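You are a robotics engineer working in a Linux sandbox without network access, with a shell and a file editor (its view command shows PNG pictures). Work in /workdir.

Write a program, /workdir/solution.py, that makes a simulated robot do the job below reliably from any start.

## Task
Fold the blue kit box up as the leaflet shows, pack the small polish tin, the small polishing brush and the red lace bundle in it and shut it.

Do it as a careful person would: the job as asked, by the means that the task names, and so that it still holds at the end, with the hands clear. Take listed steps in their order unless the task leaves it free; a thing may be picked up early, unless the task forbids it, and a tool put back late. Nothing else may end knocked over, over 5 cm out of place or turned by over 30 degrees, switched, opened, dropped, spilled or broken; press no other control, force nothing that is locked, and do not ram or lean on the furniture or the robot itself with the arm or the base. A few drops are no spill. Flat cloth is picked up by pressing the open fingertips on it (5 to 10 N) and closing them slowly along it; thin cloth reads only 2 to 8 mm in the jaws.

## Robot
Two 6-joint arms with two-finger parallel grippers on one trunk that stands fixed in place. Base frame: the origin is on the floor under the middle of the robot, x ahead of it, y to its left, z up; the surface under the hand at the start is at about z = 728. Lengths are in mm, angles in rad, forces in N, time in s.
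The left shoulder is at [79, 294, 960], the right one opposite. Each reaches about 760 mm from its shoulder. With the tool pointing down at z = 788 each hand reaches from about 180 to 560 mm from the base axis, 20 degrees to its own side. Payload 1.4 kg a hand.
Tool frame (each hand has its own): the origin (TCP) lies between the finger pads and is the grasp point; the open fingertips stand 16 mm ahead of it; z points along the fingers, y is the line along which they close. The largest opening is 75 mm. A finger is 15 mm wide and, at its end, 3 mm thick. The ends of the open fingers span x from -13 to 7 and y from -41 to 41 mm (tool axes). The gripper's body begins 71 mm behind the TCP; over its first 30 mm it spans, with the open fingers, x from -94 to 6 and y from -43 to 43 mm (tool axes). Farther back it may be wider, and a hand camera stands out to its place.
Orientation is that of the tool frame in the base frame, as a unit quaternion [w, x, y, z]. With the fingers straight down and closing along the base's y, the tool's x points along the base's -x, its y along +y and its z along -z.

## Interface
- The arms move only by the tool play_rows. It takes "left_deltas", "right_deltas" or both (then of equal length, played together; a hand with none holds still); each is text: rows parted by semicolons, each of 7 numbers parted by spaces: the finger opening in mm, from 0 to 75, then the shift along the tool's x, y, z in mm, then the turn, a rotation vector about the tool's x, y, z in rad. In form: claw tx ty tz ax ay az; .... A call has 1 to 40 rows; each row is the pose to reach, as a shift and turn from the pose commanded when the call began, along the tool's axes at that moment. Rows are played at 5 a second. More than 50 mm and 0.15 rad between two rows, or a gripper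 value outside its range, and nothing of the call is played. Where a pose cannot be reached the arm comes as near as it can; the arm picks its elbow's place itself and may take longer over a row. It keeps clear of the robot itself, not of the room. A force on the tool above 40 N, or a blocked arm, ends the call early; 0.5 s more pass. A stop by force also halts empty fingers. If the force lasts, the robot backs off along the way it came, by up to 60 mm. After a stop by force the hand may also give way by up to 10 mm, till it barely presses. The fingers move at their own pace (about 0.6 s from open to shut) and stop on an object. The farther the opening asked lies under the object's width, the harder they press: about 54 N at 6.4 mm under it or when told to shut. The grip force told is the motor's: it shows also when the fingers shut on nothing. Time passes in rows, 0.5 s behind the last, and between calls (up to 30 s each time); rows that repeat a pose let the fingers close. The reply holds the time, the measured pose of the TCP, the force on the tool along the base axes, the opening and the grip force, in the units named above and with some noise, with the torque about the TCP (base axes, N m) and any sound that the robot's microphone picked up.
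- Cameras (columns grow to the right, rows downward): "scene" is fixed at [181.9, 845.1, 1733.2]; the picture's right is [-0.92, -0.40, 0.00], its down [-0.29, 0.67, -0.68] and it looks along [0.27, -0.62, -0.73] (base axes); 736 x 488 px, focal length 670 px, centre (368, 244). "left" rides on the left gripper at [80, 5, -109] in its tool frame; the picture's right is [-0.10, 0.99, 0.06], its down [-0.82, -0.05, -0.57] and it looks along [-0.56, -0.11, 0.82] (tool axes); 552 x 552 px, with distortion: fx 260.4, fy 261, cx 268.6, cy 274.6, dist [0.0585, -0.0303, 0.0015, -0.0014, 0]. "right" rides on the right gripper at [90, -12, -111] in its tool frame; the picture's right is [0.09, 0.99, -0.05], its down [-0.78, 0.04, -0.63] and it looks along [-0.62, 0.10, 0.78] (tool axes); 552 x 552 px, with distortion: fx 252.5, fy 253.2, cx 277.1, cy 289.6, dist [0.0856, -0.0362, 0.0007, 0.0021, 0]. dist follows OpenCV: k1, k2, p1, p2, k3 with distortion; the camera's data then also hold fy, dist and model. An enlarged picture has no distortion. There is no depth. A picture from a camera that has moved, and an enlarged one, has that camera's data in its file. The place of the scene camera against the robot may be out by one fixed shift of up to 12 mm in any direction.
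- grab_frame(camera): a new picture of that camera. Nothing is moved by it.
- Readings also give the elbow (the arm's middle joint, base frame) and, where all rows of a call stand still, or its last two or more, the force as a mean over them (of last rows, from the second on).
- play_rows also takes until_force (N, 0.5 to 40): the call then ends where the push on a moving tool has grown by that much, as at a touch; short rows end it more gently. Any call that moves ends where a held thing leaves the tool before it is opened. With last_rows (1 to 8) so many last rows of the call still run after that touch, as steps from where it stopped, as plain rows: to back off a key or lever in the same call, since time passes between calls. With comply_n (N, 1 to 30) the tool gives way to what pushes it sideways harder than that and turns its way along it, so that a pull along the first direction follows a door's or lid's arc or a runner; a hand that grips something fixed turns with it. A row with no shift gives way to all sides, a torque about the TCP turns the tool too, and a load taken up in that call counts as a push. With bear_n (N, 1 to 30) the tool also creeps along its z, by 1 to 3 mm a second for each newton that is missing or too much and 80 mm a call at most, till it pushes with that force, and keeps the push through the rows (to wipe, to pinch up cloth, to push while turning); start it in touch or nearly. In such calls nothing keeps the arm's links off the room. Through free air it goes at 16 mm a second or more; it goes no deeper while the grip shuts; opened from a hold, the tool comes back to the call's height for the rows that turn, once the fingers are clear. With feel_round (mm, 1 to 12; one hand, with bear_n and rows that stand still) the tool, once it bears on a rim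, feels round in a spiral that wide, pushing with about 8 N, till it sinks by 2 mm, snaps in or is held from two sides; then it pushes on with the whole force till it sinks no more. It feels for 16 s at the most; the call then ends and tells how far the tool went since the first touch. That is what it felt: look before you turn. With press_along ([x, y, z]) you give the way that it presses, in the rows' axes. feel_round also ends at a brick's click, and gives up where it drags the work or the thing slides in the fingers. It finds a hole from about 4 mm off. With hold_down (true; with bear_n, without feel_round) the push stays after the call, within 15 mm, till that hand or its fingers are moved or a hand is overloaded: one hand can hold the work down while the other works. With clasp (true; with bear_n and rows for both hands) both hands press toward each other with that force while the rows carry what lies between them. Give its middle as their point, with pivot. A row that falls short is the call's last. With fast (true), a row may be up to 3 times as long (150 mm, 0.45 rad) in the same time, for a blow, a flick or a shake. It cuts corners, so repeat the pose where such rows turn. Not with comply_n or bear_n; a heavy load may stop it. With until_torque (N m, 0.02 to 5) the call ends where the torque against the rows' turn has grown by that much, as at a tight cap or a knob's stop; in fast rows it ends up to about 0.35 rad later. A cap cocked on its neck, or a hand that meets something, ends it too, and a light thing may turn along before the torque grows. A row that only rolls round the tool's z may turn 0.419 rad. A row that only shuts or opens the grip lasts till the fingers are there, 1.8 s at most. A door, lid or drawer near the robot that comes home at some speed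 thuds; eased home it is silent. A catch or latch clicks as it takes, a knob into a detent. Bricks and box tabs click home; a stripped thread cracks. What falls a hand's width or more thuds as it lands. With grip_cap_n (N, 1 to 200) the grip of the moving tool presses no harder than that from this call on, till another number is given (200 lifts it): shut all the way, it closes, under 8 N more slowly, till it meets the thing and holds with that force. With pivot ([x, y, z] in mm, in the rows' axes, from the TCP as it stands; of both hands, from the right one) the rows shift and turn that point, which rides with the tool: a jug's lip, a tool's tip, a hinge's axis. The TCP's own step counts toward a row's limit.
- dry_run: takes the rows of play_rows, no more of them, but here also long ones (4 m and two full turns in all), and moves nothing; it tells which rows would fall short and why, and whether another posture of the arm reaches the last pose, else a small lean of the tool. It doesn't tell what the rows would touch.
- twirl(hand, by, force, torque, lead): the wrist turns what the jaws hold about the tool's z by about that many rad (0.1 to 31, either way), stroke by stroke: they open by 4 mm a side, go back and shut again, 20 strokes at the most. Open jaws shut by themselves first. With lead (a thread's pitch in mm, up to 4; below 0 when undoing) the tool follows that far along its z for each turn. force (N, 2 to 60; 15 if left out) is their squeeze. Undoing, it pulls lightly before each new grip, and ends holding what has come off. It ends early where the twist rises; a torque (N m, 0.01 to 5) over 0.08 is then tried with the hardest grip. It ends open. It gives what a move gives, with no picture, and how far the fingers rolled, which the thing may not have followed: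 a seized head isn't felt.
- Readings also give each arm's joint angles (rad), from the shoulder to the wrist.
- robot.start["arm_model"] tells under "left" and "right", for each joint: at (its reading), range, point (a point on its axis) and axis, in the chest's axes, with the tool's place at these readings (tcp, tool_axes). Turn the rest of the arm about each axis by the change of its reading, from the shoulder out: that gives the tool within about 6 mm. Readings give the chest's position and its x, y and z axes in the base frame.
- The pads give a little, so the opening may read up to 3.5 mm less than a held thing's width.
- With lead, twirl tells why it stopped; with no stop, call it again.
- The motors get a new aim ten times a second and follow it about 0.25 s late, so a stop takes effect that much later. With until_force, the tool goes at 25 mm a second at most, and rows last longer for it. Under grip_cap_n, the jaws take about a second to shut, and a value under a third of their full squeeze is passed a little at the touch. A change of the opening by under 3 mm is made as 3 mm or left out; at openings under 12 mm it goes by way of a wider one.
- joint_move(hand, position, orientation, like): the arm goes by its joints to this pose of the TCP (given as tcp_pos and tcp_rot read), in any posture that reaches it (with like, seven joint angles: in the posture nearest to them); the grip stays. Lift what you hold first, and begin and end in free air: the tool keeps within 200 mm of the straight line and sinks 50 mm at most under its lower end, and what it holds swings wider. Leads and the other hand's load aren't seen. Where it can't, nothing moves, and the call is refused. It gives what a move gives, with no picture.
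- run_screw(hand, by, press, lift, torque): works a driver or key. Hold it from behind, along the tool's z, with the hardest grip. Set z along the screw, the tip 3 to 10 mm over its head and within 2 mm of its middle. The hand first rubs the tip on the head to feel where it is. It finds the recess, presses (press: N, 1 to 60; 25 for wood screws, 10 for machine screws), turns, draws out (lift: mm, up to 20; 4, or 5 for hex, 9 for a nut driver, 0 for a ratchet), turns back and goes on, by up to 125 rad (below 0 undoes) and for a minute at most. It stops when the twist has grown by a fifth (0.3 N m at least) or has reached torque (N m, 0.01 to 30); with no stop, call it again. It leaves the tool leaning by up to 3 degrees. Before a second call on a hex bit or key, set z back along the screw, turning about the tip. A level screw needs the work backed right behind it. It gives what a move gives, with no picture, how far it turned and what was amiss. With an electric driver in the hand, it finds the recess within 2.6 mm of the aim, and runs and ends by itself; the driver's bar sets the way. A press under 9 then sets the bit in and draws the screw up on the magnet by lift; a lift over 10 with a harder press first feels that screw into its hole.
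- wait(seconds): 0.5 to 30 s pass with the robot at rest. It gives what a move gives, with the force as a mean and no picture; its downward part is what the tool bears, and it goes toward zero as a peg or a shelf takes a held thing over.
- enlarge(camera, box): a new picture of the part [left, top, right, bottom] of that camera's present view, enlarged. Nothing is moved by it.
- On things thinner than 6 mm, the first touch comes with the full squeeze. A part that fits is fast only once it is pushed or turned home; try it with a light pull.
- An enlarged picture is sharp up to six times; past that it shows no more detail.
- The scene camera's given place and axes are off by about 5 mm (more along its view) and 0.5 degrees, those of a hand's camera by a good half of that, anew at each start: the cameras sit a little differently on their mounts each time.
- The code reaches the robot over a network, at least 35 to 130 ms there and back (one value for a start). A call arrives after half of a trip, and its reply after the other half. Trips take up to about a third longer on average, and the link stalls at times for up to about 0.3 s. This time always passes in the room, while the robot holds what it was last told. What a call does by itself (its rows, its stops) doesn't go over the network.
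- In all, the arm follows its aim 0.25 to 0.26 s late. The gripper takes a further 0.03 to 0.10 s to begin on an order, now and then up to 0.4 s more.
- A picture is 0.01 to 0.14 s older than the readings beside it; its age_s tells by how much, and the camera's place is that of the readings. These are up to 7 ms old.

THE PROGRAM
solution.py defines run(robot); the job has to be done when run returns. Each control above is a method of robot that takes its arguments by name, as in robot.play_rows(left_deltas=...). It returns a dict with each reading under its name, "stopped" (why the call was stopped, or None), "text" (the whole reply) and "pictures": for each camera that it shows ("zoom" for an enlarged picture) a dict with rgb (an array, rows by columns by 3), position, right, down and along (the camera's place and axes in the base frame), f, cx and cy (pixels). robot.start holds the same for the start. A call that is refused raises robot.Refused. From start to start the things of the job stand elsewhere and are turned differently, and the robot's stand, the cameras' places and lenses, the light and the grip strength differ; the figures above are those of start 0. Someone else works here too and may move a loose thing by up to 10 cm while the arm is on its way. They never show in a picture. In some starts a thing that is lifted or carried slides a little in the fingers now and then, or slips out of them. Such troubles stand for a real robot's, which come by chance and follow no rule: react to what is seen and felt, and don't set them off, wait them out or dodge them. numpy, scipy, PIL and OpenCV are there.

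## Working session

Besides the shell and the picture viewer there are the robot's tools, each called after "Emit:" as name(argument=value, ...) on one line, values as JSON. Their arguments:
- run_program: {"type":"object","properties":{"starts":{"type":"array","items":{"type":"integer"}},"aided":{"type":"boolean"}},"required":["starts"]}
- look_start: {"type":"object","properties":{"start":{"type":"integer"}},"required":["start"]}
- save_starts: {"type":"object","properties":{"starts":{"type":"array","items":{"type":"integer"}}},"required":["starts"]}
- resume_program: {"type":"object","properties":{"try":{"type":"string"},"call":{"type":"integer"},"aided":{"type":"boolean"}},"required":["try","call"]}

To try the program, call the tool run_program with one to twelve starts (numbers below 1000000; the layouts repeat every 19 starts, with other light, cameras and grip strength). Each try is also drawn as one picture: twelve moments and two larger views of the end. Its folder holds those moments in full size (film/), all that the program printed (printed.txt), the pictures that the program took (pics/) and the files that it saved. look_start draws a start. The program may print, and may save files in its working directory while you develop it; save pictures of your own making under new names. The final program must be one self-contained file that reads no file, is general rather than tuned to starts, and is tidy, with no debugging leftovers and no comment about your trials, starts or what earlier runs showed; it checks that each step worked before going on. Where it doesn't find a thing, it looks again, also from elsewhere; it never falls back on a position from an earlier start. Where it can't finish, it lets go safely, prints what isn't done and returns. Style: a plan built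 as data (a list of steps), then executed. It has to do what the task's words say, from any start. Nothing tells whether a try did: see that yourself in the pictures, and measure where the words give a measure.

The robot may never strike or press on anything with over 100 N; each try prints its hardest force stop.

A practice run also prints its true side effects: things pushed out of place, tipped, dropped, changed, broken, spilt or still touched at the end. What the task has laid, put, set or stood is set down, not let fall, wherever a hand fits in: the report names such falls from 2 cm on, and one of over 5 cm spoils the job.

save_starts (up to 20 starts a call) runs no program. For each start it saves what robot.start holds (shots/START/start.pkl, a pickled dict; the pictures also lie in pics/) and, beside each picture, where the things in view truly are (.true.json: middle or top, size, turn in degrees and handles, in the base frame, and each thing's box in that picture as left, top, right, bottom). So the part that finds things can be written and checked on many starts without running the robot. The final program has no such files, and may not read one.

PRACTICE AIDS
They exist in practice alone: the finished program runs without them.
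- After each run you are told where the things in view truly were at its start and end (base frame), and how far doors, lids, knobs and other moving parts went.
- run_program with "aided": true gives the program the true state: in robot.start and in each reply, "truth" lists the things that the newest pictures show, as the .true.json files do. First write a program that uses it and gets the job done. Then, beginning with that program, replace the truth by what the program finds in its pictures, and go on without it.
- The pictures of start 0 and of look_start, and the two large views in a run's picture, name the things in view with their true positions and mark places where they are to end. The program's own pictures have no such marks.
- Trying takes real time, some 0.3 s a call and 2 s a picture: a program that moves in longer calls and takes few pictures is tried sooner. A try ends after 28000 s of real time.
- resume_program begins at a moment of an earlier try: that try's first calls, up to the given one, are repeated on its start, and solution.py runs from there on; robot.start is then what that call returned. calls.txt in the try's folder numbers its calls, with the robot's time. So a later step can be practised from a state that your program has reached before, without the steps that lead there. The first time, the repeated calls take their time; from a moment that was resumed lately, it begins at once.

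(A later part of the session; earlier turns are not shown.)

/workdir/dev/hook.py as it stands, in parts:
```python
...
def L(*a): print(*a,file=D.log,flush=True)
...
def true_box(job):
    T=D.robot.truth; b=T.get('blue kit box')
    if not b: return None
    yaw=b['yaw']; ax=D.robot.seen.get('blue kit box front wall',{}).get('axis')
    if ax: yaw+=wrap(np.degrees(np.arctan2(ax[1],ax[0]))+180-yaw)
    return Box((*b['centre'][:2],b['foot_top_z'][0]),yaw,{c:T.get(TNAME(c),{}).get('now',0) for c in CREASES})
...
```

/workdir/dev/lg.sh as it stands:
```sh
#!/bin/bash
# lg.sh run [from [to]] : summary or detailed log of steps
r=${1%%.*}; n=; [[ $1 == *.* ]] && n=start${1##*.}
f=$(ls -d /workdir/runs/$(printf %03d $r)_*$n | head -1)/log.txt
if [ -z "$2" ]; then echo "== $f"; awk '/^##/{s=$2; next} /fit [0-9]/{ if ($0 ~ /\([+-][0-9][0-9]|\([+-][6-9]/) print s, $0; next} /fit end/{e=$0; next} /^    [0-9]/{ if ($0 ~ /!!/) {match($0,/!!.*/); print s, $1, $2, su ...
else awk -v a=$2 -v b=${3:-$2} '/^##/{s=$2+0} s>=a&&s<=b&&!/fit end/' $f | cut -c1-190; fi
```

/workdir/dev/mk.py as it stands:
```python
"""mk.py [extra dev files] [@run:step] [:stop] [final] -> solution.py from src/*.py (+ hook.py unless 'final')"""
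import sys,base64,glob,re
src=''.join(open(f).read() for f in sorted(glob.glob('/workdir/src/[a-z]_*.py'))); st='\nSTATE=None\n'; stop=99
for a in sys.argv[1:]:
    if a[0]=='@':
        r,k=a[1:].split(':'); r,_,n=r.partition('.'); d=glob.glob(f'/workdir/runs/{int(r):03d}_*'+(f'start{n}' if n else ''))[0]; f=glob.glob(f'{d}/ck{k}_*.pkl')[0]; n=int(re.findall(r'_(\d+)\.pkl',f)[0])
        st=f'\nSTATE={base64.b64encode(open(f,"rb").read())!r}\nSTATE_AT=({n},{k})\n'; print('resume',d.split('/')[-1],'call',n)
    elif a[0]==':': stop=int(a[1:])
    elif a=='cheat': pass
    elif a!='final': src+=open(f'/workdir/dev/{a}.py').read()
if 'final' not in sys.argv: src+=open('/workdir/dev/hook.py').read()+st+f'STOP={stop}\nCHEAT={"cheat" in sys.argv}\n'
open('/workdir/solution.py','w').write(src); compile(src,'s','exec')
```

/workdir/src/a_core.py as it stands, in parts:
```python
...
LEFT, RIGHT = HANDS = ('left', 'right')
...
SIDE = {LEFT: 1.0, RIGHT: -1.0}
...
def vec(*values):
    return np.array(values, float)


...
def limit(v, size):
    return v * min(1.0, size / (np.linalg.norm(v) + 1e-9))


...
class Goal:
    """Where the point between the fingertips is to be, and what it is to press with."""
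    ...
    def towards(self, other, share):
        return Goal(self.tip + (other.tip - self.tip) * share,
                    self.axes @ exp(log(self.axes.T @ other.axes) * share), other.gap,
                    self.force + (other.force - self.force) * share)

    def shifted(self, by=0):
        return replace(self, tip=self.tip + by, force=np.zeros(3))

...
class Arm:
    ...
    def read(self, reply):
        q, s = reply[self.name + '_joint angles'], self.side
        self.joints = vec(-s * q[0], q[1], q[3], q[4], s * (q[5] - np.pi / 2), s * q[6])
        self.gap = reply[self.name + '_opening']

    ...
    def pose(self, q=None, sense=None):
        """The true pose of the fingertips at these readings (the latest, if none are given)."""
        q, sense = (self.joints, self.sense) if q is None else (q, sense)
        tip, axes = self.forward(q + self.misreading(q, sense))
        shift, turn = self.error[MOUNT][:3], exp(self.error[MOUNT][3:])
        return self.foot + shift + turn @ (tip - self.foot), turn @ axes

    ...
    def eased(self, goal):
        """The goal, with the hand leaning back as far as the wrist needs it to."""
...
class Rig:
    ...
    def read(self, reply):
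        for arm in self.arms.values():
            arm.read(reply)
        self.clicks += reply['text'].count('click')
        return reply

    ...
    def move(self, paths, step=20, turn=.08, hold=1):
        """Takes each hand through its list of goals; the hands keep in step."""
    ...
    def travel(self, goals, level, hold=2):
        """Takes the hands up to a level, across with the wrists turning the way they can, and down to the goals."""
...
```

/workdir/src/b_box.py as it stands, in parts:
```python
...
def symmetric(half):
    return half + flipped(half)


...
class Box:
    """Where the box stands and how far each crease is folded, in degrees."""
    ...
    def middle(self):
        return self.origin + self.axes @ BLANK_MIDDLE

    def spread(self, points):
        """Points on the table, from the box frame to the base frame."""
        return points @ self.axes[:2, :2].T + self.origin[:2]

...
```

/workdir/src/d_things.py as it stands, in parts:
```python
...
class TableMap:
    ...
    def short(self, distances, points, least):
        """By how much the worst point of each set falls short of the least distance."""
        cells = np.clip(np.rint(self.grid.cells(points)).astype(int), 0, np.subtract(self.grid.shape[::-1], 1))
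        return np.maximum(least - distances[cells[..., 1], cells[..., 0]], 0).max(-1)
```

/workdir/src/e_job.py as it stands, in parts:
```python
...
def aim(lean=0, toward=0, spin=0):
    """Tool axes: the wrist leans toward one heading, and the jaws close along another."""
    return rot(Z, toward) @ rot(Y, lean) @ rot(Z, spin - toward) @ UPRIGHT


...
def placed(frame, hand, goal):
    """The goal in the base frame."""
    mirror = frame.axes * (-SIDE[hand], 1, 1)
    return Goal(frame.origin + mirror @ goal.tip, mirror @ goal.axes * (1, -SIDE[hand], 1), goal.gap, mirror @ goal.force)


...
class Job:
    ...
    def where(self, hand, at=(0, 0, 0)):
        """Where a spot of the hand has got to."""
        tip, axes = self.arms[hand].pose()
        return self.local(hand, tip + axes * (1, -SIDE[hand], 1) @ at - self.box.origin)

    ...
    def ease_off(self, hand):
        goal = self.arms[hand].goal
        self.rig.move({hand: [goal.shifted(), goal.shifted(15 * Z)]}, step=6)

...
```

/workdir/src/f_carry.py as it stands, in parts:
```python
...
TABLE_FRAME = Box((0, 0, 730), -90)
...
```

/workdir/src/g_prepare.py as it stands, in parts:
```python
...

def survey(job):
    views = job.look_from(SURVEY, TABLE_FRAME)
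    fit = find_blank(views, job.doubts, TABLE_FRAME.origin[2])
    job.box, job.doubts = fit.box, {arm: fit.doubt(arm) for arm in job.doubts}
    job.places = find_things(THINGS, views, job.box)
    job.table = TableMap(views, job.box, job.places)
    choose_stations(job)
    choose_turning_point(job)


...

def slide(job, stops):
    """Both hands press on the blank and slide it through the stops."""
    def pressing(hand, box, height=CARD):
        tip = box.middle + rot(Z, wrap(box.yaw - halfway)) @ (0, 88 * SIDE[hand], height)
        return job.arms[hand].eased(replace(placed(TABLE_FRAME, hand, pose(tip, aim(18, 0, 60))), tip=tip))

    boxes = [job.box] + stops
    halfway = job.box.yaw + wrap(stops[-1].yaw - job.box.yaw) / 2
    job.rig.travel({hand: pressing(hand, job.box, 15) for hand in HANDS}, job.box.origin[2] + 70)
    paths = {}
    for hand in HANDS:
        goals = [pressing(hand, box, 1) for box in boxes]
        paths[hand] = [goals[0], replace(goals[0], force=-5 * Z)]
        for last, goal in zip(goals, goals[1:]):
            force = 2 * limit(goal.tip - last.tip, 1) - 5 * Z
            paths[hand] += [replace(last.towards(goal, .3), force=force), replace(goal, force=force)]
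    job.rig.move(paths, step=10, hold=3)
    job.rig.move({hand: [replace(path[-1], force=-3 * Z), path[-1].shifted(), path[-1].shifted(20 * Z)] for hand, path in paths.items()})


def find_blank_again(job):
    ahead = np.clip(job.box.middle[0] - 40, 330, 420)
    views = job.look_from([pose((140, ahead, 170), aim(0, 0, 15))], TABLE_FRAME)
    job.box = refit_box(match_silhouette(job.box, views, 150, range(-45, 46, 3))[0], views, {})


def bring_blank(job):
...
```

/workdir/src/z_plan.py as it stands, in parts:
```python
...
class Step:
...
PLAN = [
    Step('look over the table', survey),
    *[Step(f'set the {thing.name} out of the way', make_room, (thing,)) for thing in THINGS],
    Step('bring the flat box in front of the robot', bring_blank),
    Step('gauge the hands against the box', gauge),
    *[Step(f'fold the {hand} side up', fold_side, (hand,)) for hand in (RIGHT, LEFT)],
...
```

View /workdir/runs/054_start9/film.png

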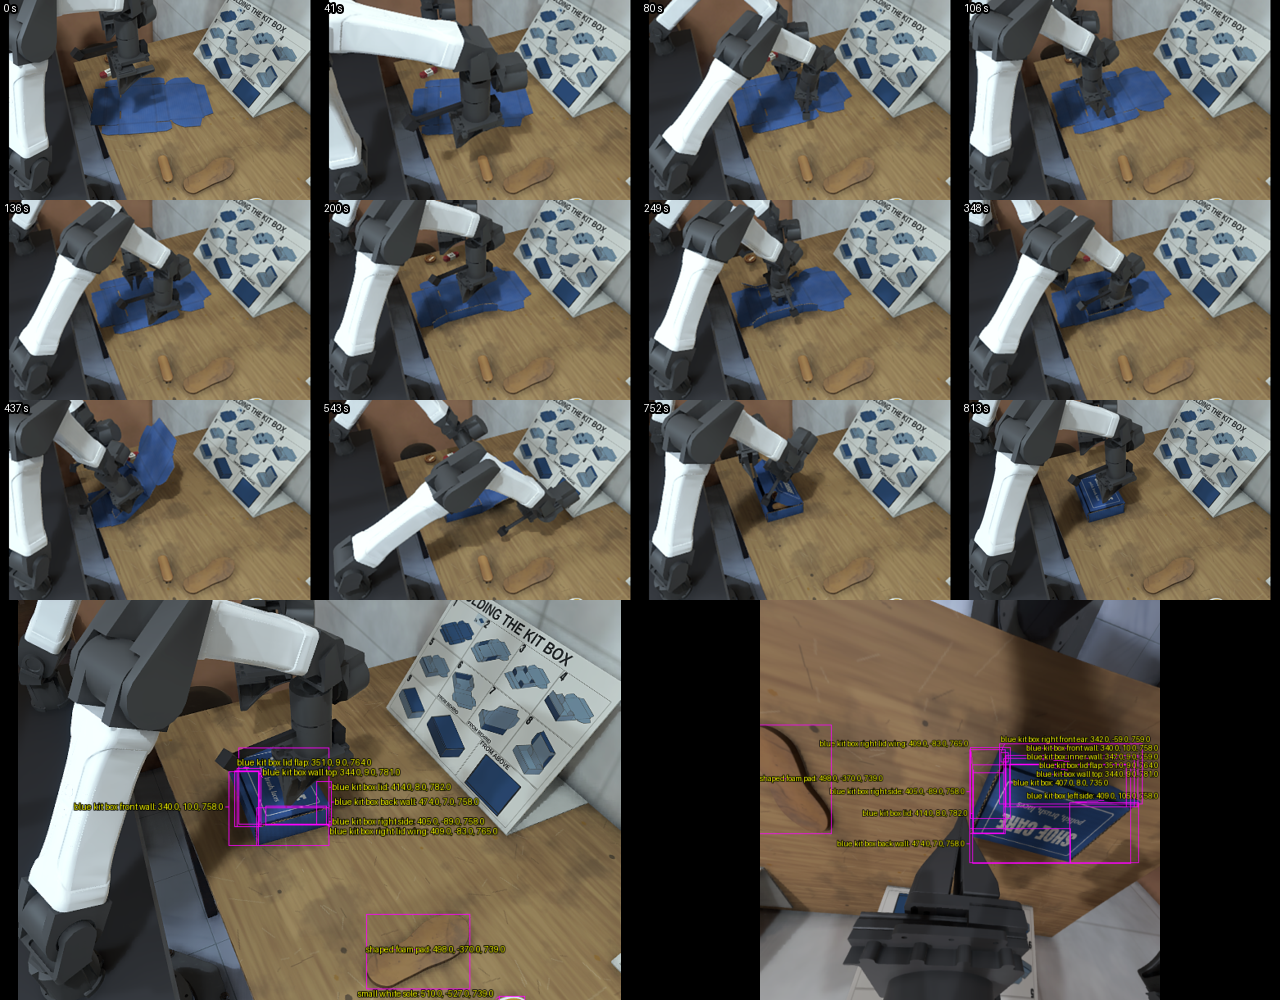

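View /workdir/runs/054_start12/film.png

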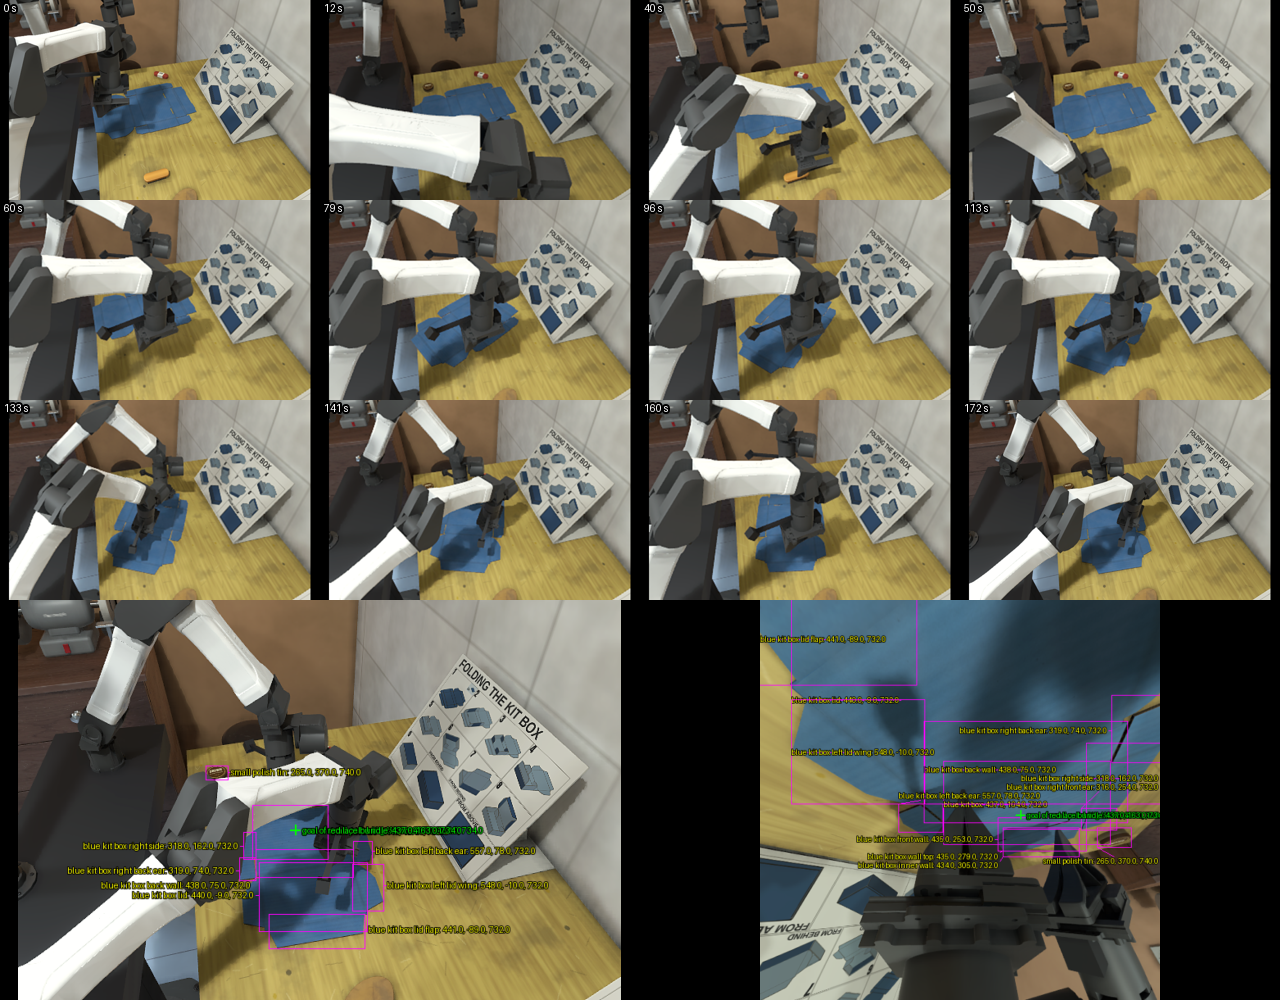

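```bash
cd /workdir; dev/lg.sh 54.9 4 | grep -v "^    [0-9]* travel.*16[0-9] lag"; python3 - <<'E'
s=open('src/g_prepare.py').read()
a=s.index('def slide(job, stops):'); b=s.index('def find_blank_again')
s=s[:a]+'''def slide(job, stops):
    """Both hands press near the rim of the blank and slide it through the stops."""
    def pressing(hand, spot, height):
        axes = placed(TABLE_FRAME, hand, pose(Z, aim(18, 0, 60))).axes
        return [job.arms[hand].eased(Goal(vec(*box.spread(spot), job.box.origin[2] + height), axes, 0)) for box in boxes]

    def cost(hand, spot):
        way = np.array([box.spread(spot) for box in boxes])
        ahead, aside = (way - [box.middle[:2] for box in boxes]).T
        return (np.abs(ahead).max() - (SIDE[hand] * aside).min() + 10 * job.table.short(job.table.inland, way, 30)
                + 5 * max(map(job.arms[hand].strain, pressing(hand, spot, 0))))

    boxes, paths = [job.box] + stops, {}
    spots = {hand: min(PRESS_SPOTS, key=lambda spot: cost(hand, spot)) for hand in HANDS}
    job.rig.travel({hand: pressing(hand, spot, 15)[0] for hand, spot in spots.items()}, job.box.origin[2] + 70)
    for hand, spot in spots.items():
        goals = pressing(hand, spot, 1)
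        paths[hand] = [goals[0], replace(goals[0], force=-4 * Z)]
        for last, goal in zip(goals, goals[1:]):
            force = 1.8 * limit(goal.tip - last.tip, 1) - 4 * Z
            paths[hand] += [replace(last.towards(goal, .3), force=force), replace(goal, force=force)]
    job.rig.move(paths, step=15, hold=3)
    job.rig.move({hand: [replace(path[-1], force=-3 * Z), path[-1].shifted(), path[-1].shifted(20 * Z)] for hand, path in paths.items()})


'''+s[b:]
s=s.replace('''

def survey(job):''','''PRESS_SPOTS = np.array(symmetric([(25, -135), (68, -135), (120, -85), (120, -30), (120, 30), (120, 85), (108, 185), (55, 250), (20, 250)]))


def survey(job):''',1)
open('src/g_prepare.py','w').write(s)
E
python3 dev/mk.py @54.12:4 :5
```

```text
## 4 bring the flat box in front of the robot t=54 cpu 14
    30 travel  l(88,40,13 lag -1,1,2 g0.0) r(90,66,13 lag -3,0,2 g0.0)
    31 slide  l(118,20,-3 lag -2,0,4 F 2,0,-5 g0.0) r(48,93,1 lag -5,2,0 F -2,0,-5 g0.0) box407,11,-98.0
    32 slide  l(116,20,20 lag 0,0,1 g0.0) r(45,97,20 lag -1,-2,1 g0.0)
    36 travel  l(89,47,14 lag -1,1,1 g0.0) r(89,58,10 lag -1,2,5 g0.0)
    37 slide  l(94,32,-4 lag -3,2,5 F 0,-2,-5 g0.0) r(82,69,1 lag -1,1,0 F -1,2,-5 g0.0) box407,12,-94.0
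    38 slide  l(93,34,20 lag -2,-1,1 g0.0) r(81,70,18 lag 0,0,3 g0.0)
    42 travel  l(90,53,13 lag -2,-2,2 g0.0) r(90,54,13 lag -2,3,2 g0.0)
    43 slide  l(92,40,-3 lag -3,3,4 F 0,-2,-5 g0.0) r(90,59,1 lag -3,1,0 F -1,2,-5 g0.0) box406,11,-91.7
    44 slide  l(90,46,20 lag -2,-2,1 g0.0) r(87,60,18 lag 0,0,3 g0.0)
resume 054_start12 call 26
```

Emit:
resume_program(try="054_start12", call=26, aided=true)

```text
start 12: the program ran to its end; ended at 183 s after 42 calls; force stops 0; side effects: none; picture: runs/055_start12/film.png
truly, at the start (base frame, mm): blue kit box middle [472.0, 213.0, 732.0], turned 98.0 degrees; small polish tin middle [265.0, 370.0, 740.0], turned 9.0 degrees; blue kit box inside top [470.0, 212.0, 733.0], turned 98.0 degrees; small polishing brush middle [424.0, -132.0, 741.0], turned 9.0 degrees; red lace bundle middle [535.0, 427.0, 739.0], turned -36.0 degrees; blue kit box right lid wing middle [283.0, 296.0, 732.0], turned to 0.0 degrees (shut 90.0, open 0.0); blue kit box left lid wing middle [313.0, 81.0, 732.0], turned to 0.0 degrees (shut 90.0, open 0.0); blue kit box right back ear middle [368.0, 318.0, 732.0], turned to 0.0 degrees (shut 90.0, open 0.0); blue kit box left back ear middle [401.0, 83.0, 732.0], turned to 0.0 degrees (shut 90.0, open 0.0); blue kit box lid flap middle [222.0, 178.0, 732.0], turned to 0.0 degrees (shut 90.0, open 0.0); blue kit box lid middle [301.0, 189.0, 732.0], turned to -0.0 degrees (shut 90.0, open 0.0); blue kit box right side middle [456.0, 331.0, 732.0], turned to 0.0 degrees (shut 90.0, open 0.0); blue kit box back wall middle [384.0, 200.0, 732.0], turned to -0.0 degrees (shut 90.0, open 0.0); blue kit box left side middle [489.0, 95.0, 732.0], turned to 0.0 degrees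 (shut 90.0, open 0.0); blue kit box right front ear middle [547.0, 343.0, 732.0], turned to -0.0 degrees (shut 90.0, open 0.0); blue kit box front wall middle [561.0, 225.0, 732.0], turned to -0.0 degrees (shut 90.0, open 0.0)
truly, at the end (base frame, mm): blue kit box middle [434.0, -3.0, 732.0], turned 123.0 degrees; small polish tin middle [265.0, 370.0, 740.0], turned 9.0 degrees; blue kit box inside top [432.0, -4.0, 734.0], turned 123.0 degrees; red lace bundle middle [535.0, 427.0, 739.0], turned -36.0 degrees; blue kit box left back ear middle [424.0, -151.0, 732.0], turned to 0.0 degrees (shut 90.0, open 0.0); blue kit box right front ear middle [445.0, 147.0, 732.0], turned to 0.1 degrees (shut 90.0, open 0.0); blue kit box left side middle [499.0, -103.0, 732.0], turned to 0.0 degrees (shut 90.0, open 0.0); blue kit box wall top middle [530.0, 60.0, 732.0], turned to -0.0 degrees (shut 90.0, open 0.0); blue kit box inner wall middle [551.0, 74.0, 732.0], turned to 0.0 degrees (shut 90.0, open 0.0); blue kit box front wall middle [508.0, 46.0, 732.0], turned to -0.0 degrees (shut 90.0, open 0.0); blue kit box back wall middle [359.0, -52.0, 732.0], turned to 0.0 degrees (shut 90.0, open 0.0); blue kit box left lid wing middle [346.0, -190.0, 732.0], turned to 0.1 degrees (shut 90.0, open 0.0); blue kit box right side middle [368.0, 97.0, 732.0], turned to 0.0 degrees (shut 90.0, open 0.0); shaped foam pad middle [464.0, -251.0, 735.0], turned 33.0 degrees; blue kit box lid middle [289.0, -98.0, 732.0], turned to 0.0 degrees (shut 90.0, open 0.0); blue kit box left front ear middle [576.0, -52.0, 732.0], turned to 0.0 degrees (shut 90.0, open 0.0)
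truly, parts that move: blue kit box right lid wing turns from 90 (shut) to 0 (open) degrees: 0 at the start, 0 to 0 on the way, 0 at the end; blue kit box left lid wing turns from 90 (shut) to 0 (open) degrees: 0 at the start, 0 to 0.1 on the way, 0.1 at the end; blue kit box right back ear turns from 90 (shut) to 0 (open) degrees: 0 at the start, 0 to 0.1 on the way, 0.1 at the end; blue kit box left back ear turns from 90 (shut) to 0 (open) degrees: 0 at the start, 0 to 0 on the way, 0 at the end; blue kit box lid flap turns from 90 (shut) to 0 (open) degrees: 0 at the start, 0 to 0 on the way, 0 at the end; blue kit box lid turns from 90 (shut) to 0 (open) degrees: -0 at the start, -0 to -0 on the way, 0 at the end; blue kit box right side turns from 90 (shut) to 0 (open) degrees: 0 at the start, 0 to 0 on the way, 0 at the end; blue kit box back wall turns from 90 (shut) to 0 (open) degrees: -0 at the start, -0 to -0 on the way, 0 at the end
bring the flat box in front of the robot: the flat box does not follow the hands
Not done: bring the flat box in front of the robot; gauge the hands against the box; fold the right side up; fold the left side up; fold the right front ear in; fold the right back ear in; fold the left front ear in; fold the left back ear in; loosen the back wall; move the tray to where the front wall can be worked; loosen the front wall; roll the front wall over and lock it; move the tray to where the lid can be worked; loosen the lid wings; fold the right lid wing in; fold the left lid wing in; raise the back wall and fold the flap in; pack the polish tin; pack the polishing brush; pack the lace bundle; shut the lid
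```

```bash
cd /workdir; dev/lg.sh 55 4 | head -22; dev/lg.sh 53 4 | head -30
```

```text
## 4 bring the flat box in front of the robot t=0 cpu 0
    27 travel  l(55,103,167 lag 0,-1,1 g0.0) r(-330,139,168 lag -3,-1,0 g0.0) box472,213,98.0
    30 travel  l(-123,-29,13 lag 3,-1,2 g0.0) r(-111,190,10 lag 3,-5,5 g0.0)
    31 slide  l(-37,103,1 lag 0,2,0 F 1,2,-4 g0.0) r(-269,39,-3 lag 2,-11,4 F 0,-2,-4 g0.0) box419,157,103.3
    32 slide  l(-37,102,23 lag 0,3,-2 g0.0) r(-265,29,19 lag -1,-1,2 g0.0)
    33 travel  l(-51,39,169 lag 0,0,-1 g0.0) r(-66,293,166 lag -1,-1,2 g0.0)
    36 travel  l(-122,-84,13 lag 2,-1,2 g0.0) r(-111,189,10 lag 3,-4,5 g0.0)
    37 slide  l(-128,22,1 lag -1,-1,0 F 0,2,-4 g0.0) r(-221,-13,-4 lag 0,-14,5 F 0,-2,-4 g0.0) box372,138,113.5
    38 slide  l(-128,19,22 lag -2,2,-1 g0.0) r(-220,-30,20 lag -1,3,1 g0.0)
    39 travel  l(-48,33,169 lag 0,-2,-1 g0.0) r(-26,300,168 lag -1,0,0 g0.0)
    42 travel  l(-123,-83,13 lag 3,-2,2 g0.0) r(-110,190,11 lag 2,-5,4 g0.0)
    43 slide  l(-124,-21,0 lag 2,-5,1 F 0,2,-4 g0.0) r(-230,-62,-4 lag 1,-9,5 F 0,-2,-4 g0.0) box363,125,116.1
    44 slide  l(-119,-28,22 lag -2,2,-1 g0.0) r(-229,-74,19 lag 0,2,2 g0.0)
    45 travel  l(-44,23,168 lag 1,0,0 g0.0) r(18,303,167 lag -1,-2,1 g0.0)
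    48 travel  l(-71,-134,13 lag 3,-1,2 g0.0) r(-108,192,11 lag 0,-7,4 g0.0)
    49 slide  l(-127,-110,-1 lag 3,-2,2 F -1,2,-4 g0.0) r(-240,-42,-5 lag 0,-37,6 F 0,-2,-4 g0.0) box398,138,108.6
    50 slide  l(-122,-116,23 lag -2,4,-2 g0.0) r(-238,-81,21 lag -2,2,0 g0.0)
    51 travel  l(-37,13,168 lag 1,1,0 g0.0) r(65,293,168 lag -1,0,0 g0.0)
    54 travel  l(-27,-136,13 lag 2,1,2 g0.0) r(-55,256,12 lag 0,-6,3 g0.0)
    55 slide  l(-99,-84,1 lag 0,0,0 F -1,2,-4 g0.0) r(-271,54,-4 lag -1,-11,5 F -1,-2,-4 g0.0) box369,136,121.5
    56 slide  l(-96,-85,23 lag -3,1,-2 g0.0) r(-274,44,17 lag 1,0,4 g0.0)
    57 travel  l(-26,7,168 lag 1,0,0 g0.0) r(125,269,168 lag -1,0,0 g0.0)
## 4 drag t=117 cpu 0
    75 travel  r(120,0,14 lag -1,0,1 g60.1) l(136,-13,115 lag -1,-2,0 g0.0)
    76 hold_down  r(119,-1,1 lag 0,1,2 F 0,0,-8 g60.1)
    77 exp_drag  r(118,0,1 lag -1,0,2 F -2,0,-8 g60.1)
mu 0.3 [377.  -5. 734.]
    78 exp_drag  r(116,0,1 lag 0,0,2 F -3,0,-8 g60.1)
mu 0.4 [377.  -4. 734.]
    79 exp_drag  r(111,-1,1 lag 4,1,2 F -4,0,-8 g60.1) box378,1,-105.7
mu 0.5 [378.   1. 734.]
    80 exp_drag  r(102,-1,2 lag 8,1,1 F -5,0,-8 g60.1) box381,9,-105.7
mu 0.6000000000000001 [381.   9. 734.]
    81 exp_drag  r(87,0,1 lag 13,0,2 F -6,0,-8 g60.1) box387,19,-106.8
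mu 0.7000000000000002 [387.  19. 734.]
    82 ease_off  r(97,1,18 lag 3,-1,0 g60.1)
    83 travel  l(136,-13,115 lag -1,-2,0 g0.0) r(136,-15,114 lag -1,0,1 g0.0)
```

```bash
cd /workdir; python3 - <<'E'
s=open('src/g_prepare.py').read()
a=s.index('def slide(job, stops):'); b=s.index('def find_blank_again')
s=s[:a]+'''def slide(job, stops):
    """The hands press on opposite corners of the floor and slide the blank through the stops."""
    def pressing(hand, height):
        axes = placed(TABLE_FRAME, hand, pose(Z, aim(25, 0, 60))).axes
        return [job.arms[hand].eased(Goal(vec(*box.spread(SIDE[hand] * corner), job.box.origin[2] + height), axes, 0))
                for box in boxes]

    boxes, paths = [job.box] + stops, {}
    corner = max(vec(*product((86, -86), (54, -54))), key=lambda spot: min(box.axes[1, :2] @ spot for box in boxes))
    job.rig.travel({hand: pressing(hand, 15)[0] for hand in HANDS}, job.box.origin[2] + 70)
    for hand in HANDS:
        goals = pressing(hand, 1)
        paths[hand] = [goals[0], replace(goals[0], force=-4 * Z)]
        for last, goal in zip(goals, goals[1:]):
            force = 1.8 * limit(goal.tip - last.tip, 1) - 4 * Z
            paths[hand] += [replace(last.towards(goal, .3), force=force), replace(goal, force=force)]
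    job.rig.move(paths, step=15, hold=3)
    job.rig.move({hand: [replace(path[-1], force=-3 * Z), path[-1].shifted(), path[-1].shifted(20 * Z)] for hand, path in paths.items()})


'''+s[b:]
import re
s=re.sub(r'PRESS_SPOTS = .*\n','',s)
open('src/g_prepare.py','w').write(s)
E
python3 dev/mk.py @54.12:4 :5
```

```text
resume 054_start12 call 26
```

Emit:
resume_program(try="054_start12", call=26, aided=true)

```text
start 12: the program ran to its end; ended at 180 s after 42 calls; force stops 0; side effects: none; picture: runs/056_start12/film.png
truly, at the start (base frame, mm): blue kit box middle [472.0, 213.0, 732.0], turned 98.0 degrees; small polish tin middle [265.0, 370.0, 740.0], turned 9.0 degrees; blue kit box inside top [470.0, 212.0, 733.0], turned 98.0 degrees; small polishing brush middle [424.0, -132.0, 741.0], turned 9.0 degrees; red lace bundle middle [535.0, 427.0, 739.0], turned -36.0 degrees; blue kit box right lid wing middle [283.0, 296.0, 732.0], turned to 0.0 degrees (shut 90.0, open 0.0); blue kit box left lid wing middle [313.0, 81.0, 732.0], turned to 0.0 degrees (shut 90.0, open 0.0); blue kit box right back ear middle [368.0, 318.0, 732.0], turned to 0.0 degrees (shut 90.0, open 0.0); blue kit box left back ear middle [401.0, 83.0, 732.0], turned to 0.0 degrees (shut 90.0, open 0.0); blue kit box lid flap middle [222.0, 178.0, 732.0], turned to 0.0 degrees (shut 90.0, open 0.0); blue kit box lid middle [301.0, 189.0, 732.0], turned to -0.0 degrees (shut 90.0, open 0.0); blue kit box right side middle [456.0, 331.0, 732.0], turned to 0.0 degrees (shut 90.0, open 0.0); blue kit box back wall middle [384.0, 200.0, 732.0], turned to -0.0 degrees (shut 90.0, open 0.0); blue kit box left side middle [489.0, 95.0, 732.0], turned to 0.0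 degrees (shut 90.0, open 0.0); blue kit box right front ear middle [547.0, 343.0, 732.0], turned to -0.0 degrees (shut 90.0, open 0.0); blue kit box front wall middle [561.0, 225.0, 732.0], turned to -0.0 degrees (shut 90.0, open 0.0)
truly, at the end (base frame, mm): blue kit box middle [416.0, 49.0, 732.0], turned -121.0 degrees; small polish tin middle [265.0, 370.0, 740.0], turned 9.0 degrees; blue kit box inside top [417.0, 48.0, 734.0], turned -121.0 degrees; red lace bundle middle [535.0, 427.0, 739.0], turned -36.0 degrees; blue kit box front wall middle [339.0, 95.0, 732.0], turned to -0.0 degrees (shut 90.0, open 0.0); blue kit box wall top middle [317.0, 108.0, 732.0], turned to 0.1 degrees (shut 90.0, open 0.0); blue kit box right back ear middle [430.0, -99.0, 732.0], turned to 0.0 degrees (shut 90.0, open 0.0); blue kit box inner wall middle [295.0, 121.0, 732.0], turned to 0.0 degrees (shut 90.0, open 0.0); blue kit box right lid wing middle [510.0, -136.0, 732.0], turned to 0.1 degrees (shut 90.0, open 0.0); blue kit box back wall middle [492.0, 2.0, 732.0], turned to -0.0 degrees (shut 90.0, open 0.0); blue kit box left front ear middle [399.0, 198.0, 732.0], turned to 0.0 degrees (shut 90.0, open 0.0); blue kit box right side middle [354.0, -53.0, 732.0], turned to 0.0 degrees (shut 90.0, open 0.0); blue kit box lid middle [564.0, -41.0, 732.0], turned to 0.0 degrees (shut 90.0, open 0.0); blue kit box right front ear middle [276.0, -6.0, 732.0], turned to 0.0 degrees (shut 90.0, open 0.0); blue kit box left side middle [477.0, 151.0, 732.0], turned to 0.0 degrees (shut 90.0, open 0.0); shaped foam pad middle [464.0, -251.0, 735.0], turned 33.0 degrees
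truly, parts that move: blue kit box right lid wing turns from 90 (shut) to 0 (open) degrees: 0 at the start, 0 to 0.1 on the way, 0.1 at the end; blue kit box left lid wing turns from 90 (shut) to 0 (open) degrees: 0 at the start, 0 to 0 on the way, 0 at the end; blue kit box right back ear turns from 90 (shut) to 0 (open) degrees: 0 at the start, 0 to 0 on the way, 0 at the end; blue kit box left back ear turns from 90 (shut) to 0 (open) degrees: 0 at the start, 0 to 0.1 on the way, 0.1 at the end; blue kit box lid flap turns from 90 (shut) to 0 (open) degrees: 0 at the start, 0 to 0 on the way, 0 at the end; blue kit box lid turns from 90 (shut) to 0 (open) degrees: -0 at the start, -0 to -0 on the way, 0 at the end; blue kit box right side turns from 90 (shut) to 0 (open) degrees: 0 at the start, 0 to 0 on the way, 0 at the end; blue kit box back wall turns from 90 (shut) to 0 (open) degrees: -0 at the start, -0 to -0 on the way, -0 at the end
bring the flat box in front of the robot: the flat box does not follow the hands
Not done: bring the flat box in front of the robot; gauge the hands against the box; fold the right side up; fold the left side up; fold the right front ear in; fold the right back ear in; fold the left front ear in; fold the left back ear in; loosen the back wall; move the tray to where the front wall can be worked; loosen the front wall; roll the front wall over and lock it; move the tray to where the lid can be worked; loosen the lid wings; fold the right lid wing in; fold the left lid wing in; raise the back wall and fold the flap in; pack the polish tin; pack the polishing brush; pack the lace bundle; shut the lid
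```

```bash
cd /workdir; dev/lg.sh 56 4 | grep -v "^    [0-9]* travel.*16[0-9] lag"
```

```text
## 4 bring the flat box in front of the robot t=0 cpu 0
    30 travel  l(-89,-53,14 lag 3,-1,1 g0.0) r(-88,56,11 lag 2,-2,4 g0.0)
    31 slide  l(-32,70,2 lag -7,-7,-1 F 0,2,-4 g0.0) r(-150,-18,-2 lag 6,-5,3 F 1,-1,-4 g0.0) box464,166,118.6
    32 slide  l(-34,64,22 lag -6,-1,-1 g0.0) r(-143,-26,21 lag -1,2,0 g0.0)
    36 travel  l(-89,-54,12 lag 3,0,3 g0.0) r(-87,58,10 lag 1,-4,5 g0.0)
    37 slide  l(-99,61,2 lag -1,4,-1 F 0,2,-4 g0.0) r(-79,-15,0 lag -5,-6,1 F 1,-1,-4 g0.0) box449,165,140.3
    38 slide  l(-99,62,22 lag -1,2,-1 g0.0) r(-80,-28,29 lag -4,7,-8 g0.0)
    42 travel  l(-89,-55,12 lag 3,1,3 g0.0) r(-87,53,13 lag 1,1,2 g0.0)
    43 slide  l(-110,57,2 lag 0,5,-1 F 0,2,-4 g0.0) r(-75,-17,-1 lag -1,-3,2 F 1,-1,-4 g0.0) box435,162,163.7
    44 slide  l(-109,58,22 lag -2,4,-1 g0.0) r(-77,-20,18 lag 2,1,3 g0.0)
    48 travel  l(84,-54,12 lag 2,0,3 g0.0) r(89,57,10 lag -3,-3,5 g0.0)
    49 slide  l(-23,-77,2 lag -6,-1,-1 F -2,0,-4 g0.0) r(33,124,1 lag -5,1,0 F -1,1,-4 g0.0) box430,153,180.0
    50 slide  l(-26,-77,22 lag -3,-1,-1 g0.0) r(29,121,22 lag -1,4,-1 g0.0)
    54 travel  l(83,-56,12 lag 3,2,3 g0.0) r(88,57,11 lag -2,-3,4 g0.0)
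    55 slide  l(-24,-86,2 lag -7,-1,-1 F -2,0,-4 g0.0) r(46,116,1 lag -3,-1,0 F -1,1,-4 g0.0) box418,149,-165.0
    56 slide  l(-30,-85,22 lag -1,-3,-1 g0.0) r(42,112,23 lag 1,4,-2 g0.0)
    60 travel  l(86,-57,11 lag 0,3,4 g0.0) r(89,57,10 lag -3,-3,5 g0.0)
    61 slide  l(-33,-85,2 lag -3,-2,-1 F -2,0,-4 g0.0) r(45,116,1 lag -5,0,0 F -1,1,-4 g0.0) box406,133,-141.1
    62 slide  l(-34,-86,22 lag -1,-1,-1 g0.0) r(38,112,23 lag 2,4,-2 g0.0)
    66 travel  l(85,-56,12 lag 1,2,3 g0.0) r(90,55,11 lag -4,-1,4 g0.0)
    67 slide  l(-63,-10,3 lag -6,1,-2 F -1,2,-4 g0.0) r(93,192,0 lag -2,1,1 F 1,2,-4 g0.0) box416,49,-121.2
    68 slide  l(-64,-6,23 lag -5,-3,-2 g0.0) r(90,191,22 lag 2,2,-1 g0.0)
bring the flat box in front of the robot: the flat box does not follow the hands
Not done: bring the flat box in front of the robot; gauge the hands against the box; fold the right side up; fold the left side up; fold the right front ear in; fold the right back ear in; f
```

```bash
cd /workdir; cat > dev/e1.py <<'E'

def exp_drag(job):
    way=1
    for lean,spin,gap,force,step,x in [(0,0,30,4,10,0),(0,0,0,4,10,0),(20,90,30,4,10,0),(20,0,30,4,10,0),(25,60,0,4,10,0),(20,90,0,4,10,0),(0,0,30,8,10,0),(0,0,30,2,10,0),(0,0,30,4,30,0),(0,0,30,4,4,0),(0,90,30,4,10,120),(20,90,30,4,10,120),(-15,90,30,4,10,0),(25,60,0,8,10,0)]:
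        t=true_box(job); job.box=Box((*t.origin[:2],job.box.origin[2]),t.yaw)
        A=aim(lean,0,spin)
        job.travel({RIGHT:pose((x,20,15),A,gap),LEFT:pose((300,-40,150),aim())},40)
        job.move({RIGHT:[pose((x,20,1),A,gap),pose((x,20,1),A,gap,(0,0,-force))]},hold=2)
        p0=job.where(RIGHT); t0=true_box(job)
        F=(way*.45*force,0,-force)
        job.move({RIGHT:[pose((x,20,1),A,gap,F),pose((x+60*way,20,1),A,gap,F)]},step=step,hold=2)
        p1=job.where(RIGHT); t1=true_box(job)
        L('RES',lean,spin,gap,force,step,x,'hand',p1-p0,'box',(t1.origin-t0.origin)@t0.axes,'%.1f'%(t1.yaw-t0.yaw))
        job.ease_off(RIGHT); way=-way
PLAN[5]=Step('drag',exp_drag)
E
python3 dev/mk.py e1 @54.9:5 :6
```

```text
resume 054_start9 call 47
```

Emit:
resume_program(try="054_start9", call=47, aided=true)

```text
start 9: the program ran to its end; ended at 233 s after 56 calls; force stops 0; side effects: none; picture: runs/057_start9/film.png
truly, at the start (base frame, mm): blue kit box middle [394.0, -9.0, 735.0], turned -107.0 degrees; small polish tin middle [369.0, 278.0, 743.0], turned -141.0 degrees; blue kit box inside top [396.0, -10.0, 737.0], turned -107.0 degrees; small polishing brush middle [382.0, -306.0, 745.0], turned -98.0 degrees; red lace bundle middle [341.0, 197.0, 743.0], turned -164.0 degrees; blue kit box right front ear middle [272.0, -97.0, 735.0], turned to -0.0 degrees (shut 90.0, open 0.0); blue kit box right side middle [360.0, -123.0, 735.0], turned to 0.0 degrees (shut 90.0, open 0.0); blue kit box left front ear middle [340.0, 131.0, 735.0], turned to -0.0 degrees (shut 90.0, open 0.0); blue kit box left side middle [428.0, 105.0, 735.0], turned to 0.0 degrees (shut 90.0, open 0.0); blue kit box front wall middle [309.0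, 16.0, 735.0], turned to -0.0 degrees (shut 90.0, open 0.0); blue kit box wall top middle [284.0, 24.0, 735.0], turned to -0.0 degrees (shut 90.0, open 0.0); blue kit box right back ear middle [445.0, -149.0, 735.0], turned to 0.0 degrees (shut 90.0, open 0.0); blue kit box inner wall middle [259.0, 31.0, 735.0], turned to -0.0 degrees (shut 90.0, open 0.0); blue kit box back wall middle [480.0, -35.0, 735.0], turned to -0.0 degrees (shut 90.0, open 0.0); blue kit box left back ear middle [513.0, 79.0, 735.0], turned to 0.0 degrees (shut 90.0, open 0.0); blue kit box right lid wing middle [531.0, -164.0, 735.0], turned to 0.0 degrees (shut 90.0, open 0.0)
truly, at the end (base frame, mm): blue kit box middle [424.0, 2.0, 736.0], turned -92.0 degrees; small polish tin middle [369.0, 278.0, 743.0], turned -141.0 degrees; blue kit box inside top [426.0, 2.0, 737.0], turned -92.0 degrees; small polishing brush middle [382.0, -306.0, 745.0], turned -98.0 degrees; red lace bundle middle [462.0, 268.0, 743.0], turned -164.0 degrees; blue kit box back wall middle [513.0, -1.0, 736.0], turned to 0.0 degrees (shut 90.0, open 0.0); blue kit box front wall middle [335.0, 6.0, 736.0], turned to 0.0 degrees (shut 90.0, open 0.0); blue kit box right side middle [420.0, -117.0, 736.0], turned to 0.1 degrees (shut 90.0, open 0.0); blue kit box left side middle [429.0, 121.0, 736.0], turned to 0.1 degrees (shut 90.0, open 0.0); blue kit box right back ear middle [508.0, -120.0, 736.0], turned to 0.1 degrees (shut 90.0, open 0.0); blue kit box left back ear middle [517.0, 118.0, 736.0], turned to 0.1 degrees (shut 90.0, open 0.0); blue kit box wall top middle [309.0, 7.0, 736.0], turned to 0.0 degrees (shut 90.0, open 0.0); blue kit box lid middle [597.0, -5.0, 735.0], turned to -0.0 degrees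 (shut 90.0, open 0.0); blue kit box inner wall middle [284.0, 8.0, 736.0], turned to 0.0 degrees (shut 90.0, open 0.0); blue kit box right front ear middle [328.0, -113.0, 736.0], turned to 0.0 degrees (shut 90.0, open 0.0); blue kit box left front ear middle [337.0, 125.0, 736.0], turned to 0.0 degrees (shut 90.0, open 0.0)
truly, parts that move: blue kit box right front ear turns from 90 (shut) to 0 (open) degrees: -0 at the start, -0 to -0 on the way, 0 at the end; blue kit box right side turns from 90 (shut) to 0 (open) degrees: 0 at the start, 0 to 0.1 on the way, 0.1 at the end; blue kit box left front ear turns from 90 (shut) to 0 (open) degrees: -0 at the start, -0 to -0 on the way, 0 at the end; blue kit box left side turns from 90 (shut) to 0 (open) degrees: 0 at the start, 0 to 0.1 on the way, 0.1 at the end; blue kit box front wall turns from 90 (shut) to 0 (open) degrees: -0 at the start, -0 to -0 on the way, 0 at the end; blue kit box wall top turns from 90 (shut) to 0 (open) degrees: -0 at the start, -0 to -0 on the way, 0 at the end; blue kit box right back ear turns from 90 (shut) to 0 (open) degrees: 0 at the start, 0 to 0.1 on the way, 0.1 at the end; blue kit box inner wall turns from 90 (shut) to 0 (open) degrees: -0 at the start, -0 to -0 on the way, 0 at the end
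```

```bash
cd /workdir; grep RES runs/057*/log.txt
```

```text
RES 0 0 30 4 10 0 hand [60.5  0.9  0.2] box [36.   0.1  0. ] 0.6
RES 0 0 0 4 10 0 hand [-65.9   8.6  -0.3] box [-38.    3.6   0. ] -1.7
RES 20 90 30 4 10 0 hand [55.1  0.7 -0.1] box [33.1 -0.7  0. ] 1.1
RES 20 0 30 4 10 0 hand [-59.9   2.6   1.1] box [-50.   2.   0.] -1.7
RES 25 60 0 4 10 0 hand [58.   0.8 -0.1] box [48.1 -0.6  0. ] 1.7
RES 20 90 0 4 10 0 hand [-62.6   4.4   0.1] box [-44.1   4.1   0. ] -1.7
RES 0 0 30 8 10 0 hand [63.5  0.1  1. ] box [57.   0.8  0. ] 1.7
RES 0 0 30 2 10 0 hand [-65.7   4.3   0.5] box [-11.   -0.2   0. ] -0.6
RES 0 0 30 4 30 0 hand [58.9 -0.8  0.1] box [34. -1.  0.] 0.6
RES 0 0 30 4 4 0 hand [-63.    6.3  -0.2] box [-35.    1.3   0. ] -1.1
RES 0 90 30 4 10 120 hand [64.  -3.8 -2.2] box [26.1 -2.   0. ] 0.6
RES 20 90 30 4 10 120 hand [-58.6   1.9   0.4] box [-41.1   3.8   0. ] -0.6
RES -15 90 30 4 10 0 hand [45.5 15.2  1.6] box [42.6 14.3  0. ] 1.1
RES 25 60 0 8 10 0 hand [-60.2   0.6   0.4] box [-52.    1.5   0. ] -1.7
```

```bash
cd /workdir
python3 - <<'E'
s=open('src/g_prepare.py').read()
s=s.replace("replace(goals[0], force=-4 * Z)","replace(goals[0], force=-13 * Z)").replace("force = 1.8 * limit(goal.tip - last.tip, 1) - 4 * Z","force = 5.5 * limit(goal.tip - last.tip, 1) - 13 * Z").replace("[replace(path[-1], force=-3 * Z), path","[replace(path[-1], force=-9 * Z), path")
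open('src/g_prepare.py','w').write(s)
E
python3 dev/mk.py @54.12:4 :5
```

```text
resume 054_start12 call 26
```

Emit:
resume_program(try="054_start12", call=26, aided=true)

```text
start 12: the program ran to its end; ended at 205 s after 49 calls; force stops 0; side effects: none; picture: runs/058_start12/film.png
truly, at the start (base frame, mm): blue kit box middle [472.0, 213.0, 732.0], turned 98.0 degrees; small polish tin middle [265.0, 370.0, 740.0], turned 9.0 degrees; blue kit box inside top [470.0, 212.0, 733.0], turned 98.0 degrees; small polishing brush middle [424.0, -132.0, 741.0], turned 9.0 degrees; red lace bundle middle [535.0, 427.0, 739.0], turned -36.0 degrees; blue kit box right lid wing middle [283.0, 296.0, 732.0], turned to 0.0 degrees (shut 90.0, open 0.0); blue kit box left lid wing middle [313.0, 81.0, 732.0], turned to 0.0 degrees (shut 90.0, open 0.0); blue kit box right back ear middle [368.0, 318.0, 732.0], turned to 0.0 degrees (shut 90.0, open 0.0); blue kit box left back ear middle [401.0, 83.0, 732.0], turned to 0.0 degrees (shut 90.0, open 0.0); blue kit box lid flap middle [222.0, 178.0, 732.0], turned to 0.0 degrees (shut 90.0, open 0.0); blue kit box lid middle [301.0, 189.0, 732.0], turned to -0.0 degrees (shut 90.0, open 0.0); blue kit box right side middle [456.0, 331.0, 732.0], turned to 0.0 degrees (shut 90.0, open 0.0); blue kit box back wall middle [384.0, 200.0, 732.0], turned to -0.0 degrees (shut 90.0, open 0.0); blue kit box left side middle [489.0, 95.0, 732.0], turned to 0.0 degrees (shut 90.0, open 0.0); blue kit box right front ear middle [547.0, 343.0, 732.0], turned to -0.0 degrees (shut 90.0, open 0.0); blue kit box front wall middle [561.0, 225.0, 732.0], turned to -0.0 degrees (shut 90.0, open 0.0)
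truly, at the end (base frame, mm): blue kit box middle [419.0, 21.0, 732.0], turned -108.0 degrees; small polish tin middle [265.0, 370.0, 740.0], turned 9.0 degrees; blue kit box inside top [421.0, 20.0, 734.0], turned -108.0 degrees; red lace bundle middle [535.0, 427.0, 739.0], turned -36.0 degrees; blue kit box right back ear middle [467.0, -119.0, 732.0], turned to 0.1 degrees (shut 90.0, open 0.0); blue kit box left front ear middle [368.0, 162.0, 732.0], turned to 0.0 degrees (shut 90.0, open 0.0); blue kit box front wall middle [334.0, 48.0, 732.0], turned to -0.0 degrees (shut 90.0, open 0.0); blue kit box wall top middle [310.0, 56.0, 732.0], turned to 0.2 degrees (shut 90.0, open 0.0); blue kit box inner wall middle [285.0, 64.0, 732.0], turned to -0.0 degrees (shut 90.0, open 0.0); blue kit box right side middle [383.0, -92.0, 732.0], turned to 0.1 degrees (shut 90.0, open 0.0); blue kit box back wall middle [504.0, -6.0, 732.0], turned to 0.0 degrees (shut 90.0, open 0.0); blue kit box right lid wing middle [554.0, -136.0, 732.0], turned to 0.1 degrees (shut 90.0, open 0.0); blue kit box left side middle [456.0, 134.0, 732.0], turned to 0.1 degrees (shut 90.0, open 0.0); blue kit box lid middle [584.0, -32.0, 732.0], turned to -0.0 degrees (shut 90.0, open 0.0); shaped foam pad middle [464.0, -251.0, 735.0], turned 33.0 degrees; blue kit box right front ear middle [295.0, -64.0, 732.0], turned to 0.1 degrees (shut 90.0, open 0.0)
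truly, parts that move: blue kit box right lid wing turns from 90 (shut) to 0 (open) degrees: 0 at the start, 0 to 0.1 on the way, 0.1 at the end; blue kit box left lid wing turns from 90 (shut) to 0 (open) degrees: 0 at the start, 0 to 0 on the way, 0 at the end; blue kit box right back ear turns from 90 (shut) to 0 (open) degrees: 0 at the start, 0 to 0.1 on the way, 0.1 at the end; blue kit box left back ear turns from 90 (shut) to 0 (open) degrees: 0 at the start, 0 to 0.2 on the way, 0.1 at the end; blue kit box lid flap turns from 90 (shut) to 0 (open) degrees: 0 at the start, 0 to 0 on the way, 0 at the end; blue kit box lid turns from 90 (shut) to 0 (open) degrees: -0 at the start, -0.1 to 0.1 on the way, -0 at the end; blue kit box right side turns from 90 (shut) to 0 (open) degrees: 0 at the start, 0 to 0.1 on the way, 0.1 at the end; blue kit box back wall turns from 90 (shut) to 0 (open) degrees: -0 at the start, -0.1 to -0 on the way, 0 at the end
bring the flat box in front of the robot: the flat box does not follow the hands
Not done: bring the flat box in front of the robot; gauge the hands against the box; fold the right side up; fold the left side up; fold the right front ear in; fold the right back ear in; fold the left front ear in; fold the left back ear in; loosen the back wall; move the tray to where the front wall can be worked; loosen the front wall; roll the front wall over and lock it; move the tray to where the lid can be worked; loosen the lid wings; fold the right lid wing in; fold the left lid wing in; raise the back wall and fold the flap in; pack the polish tin; pack the polishing brush; pack the lace bundle; shut the lid
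```

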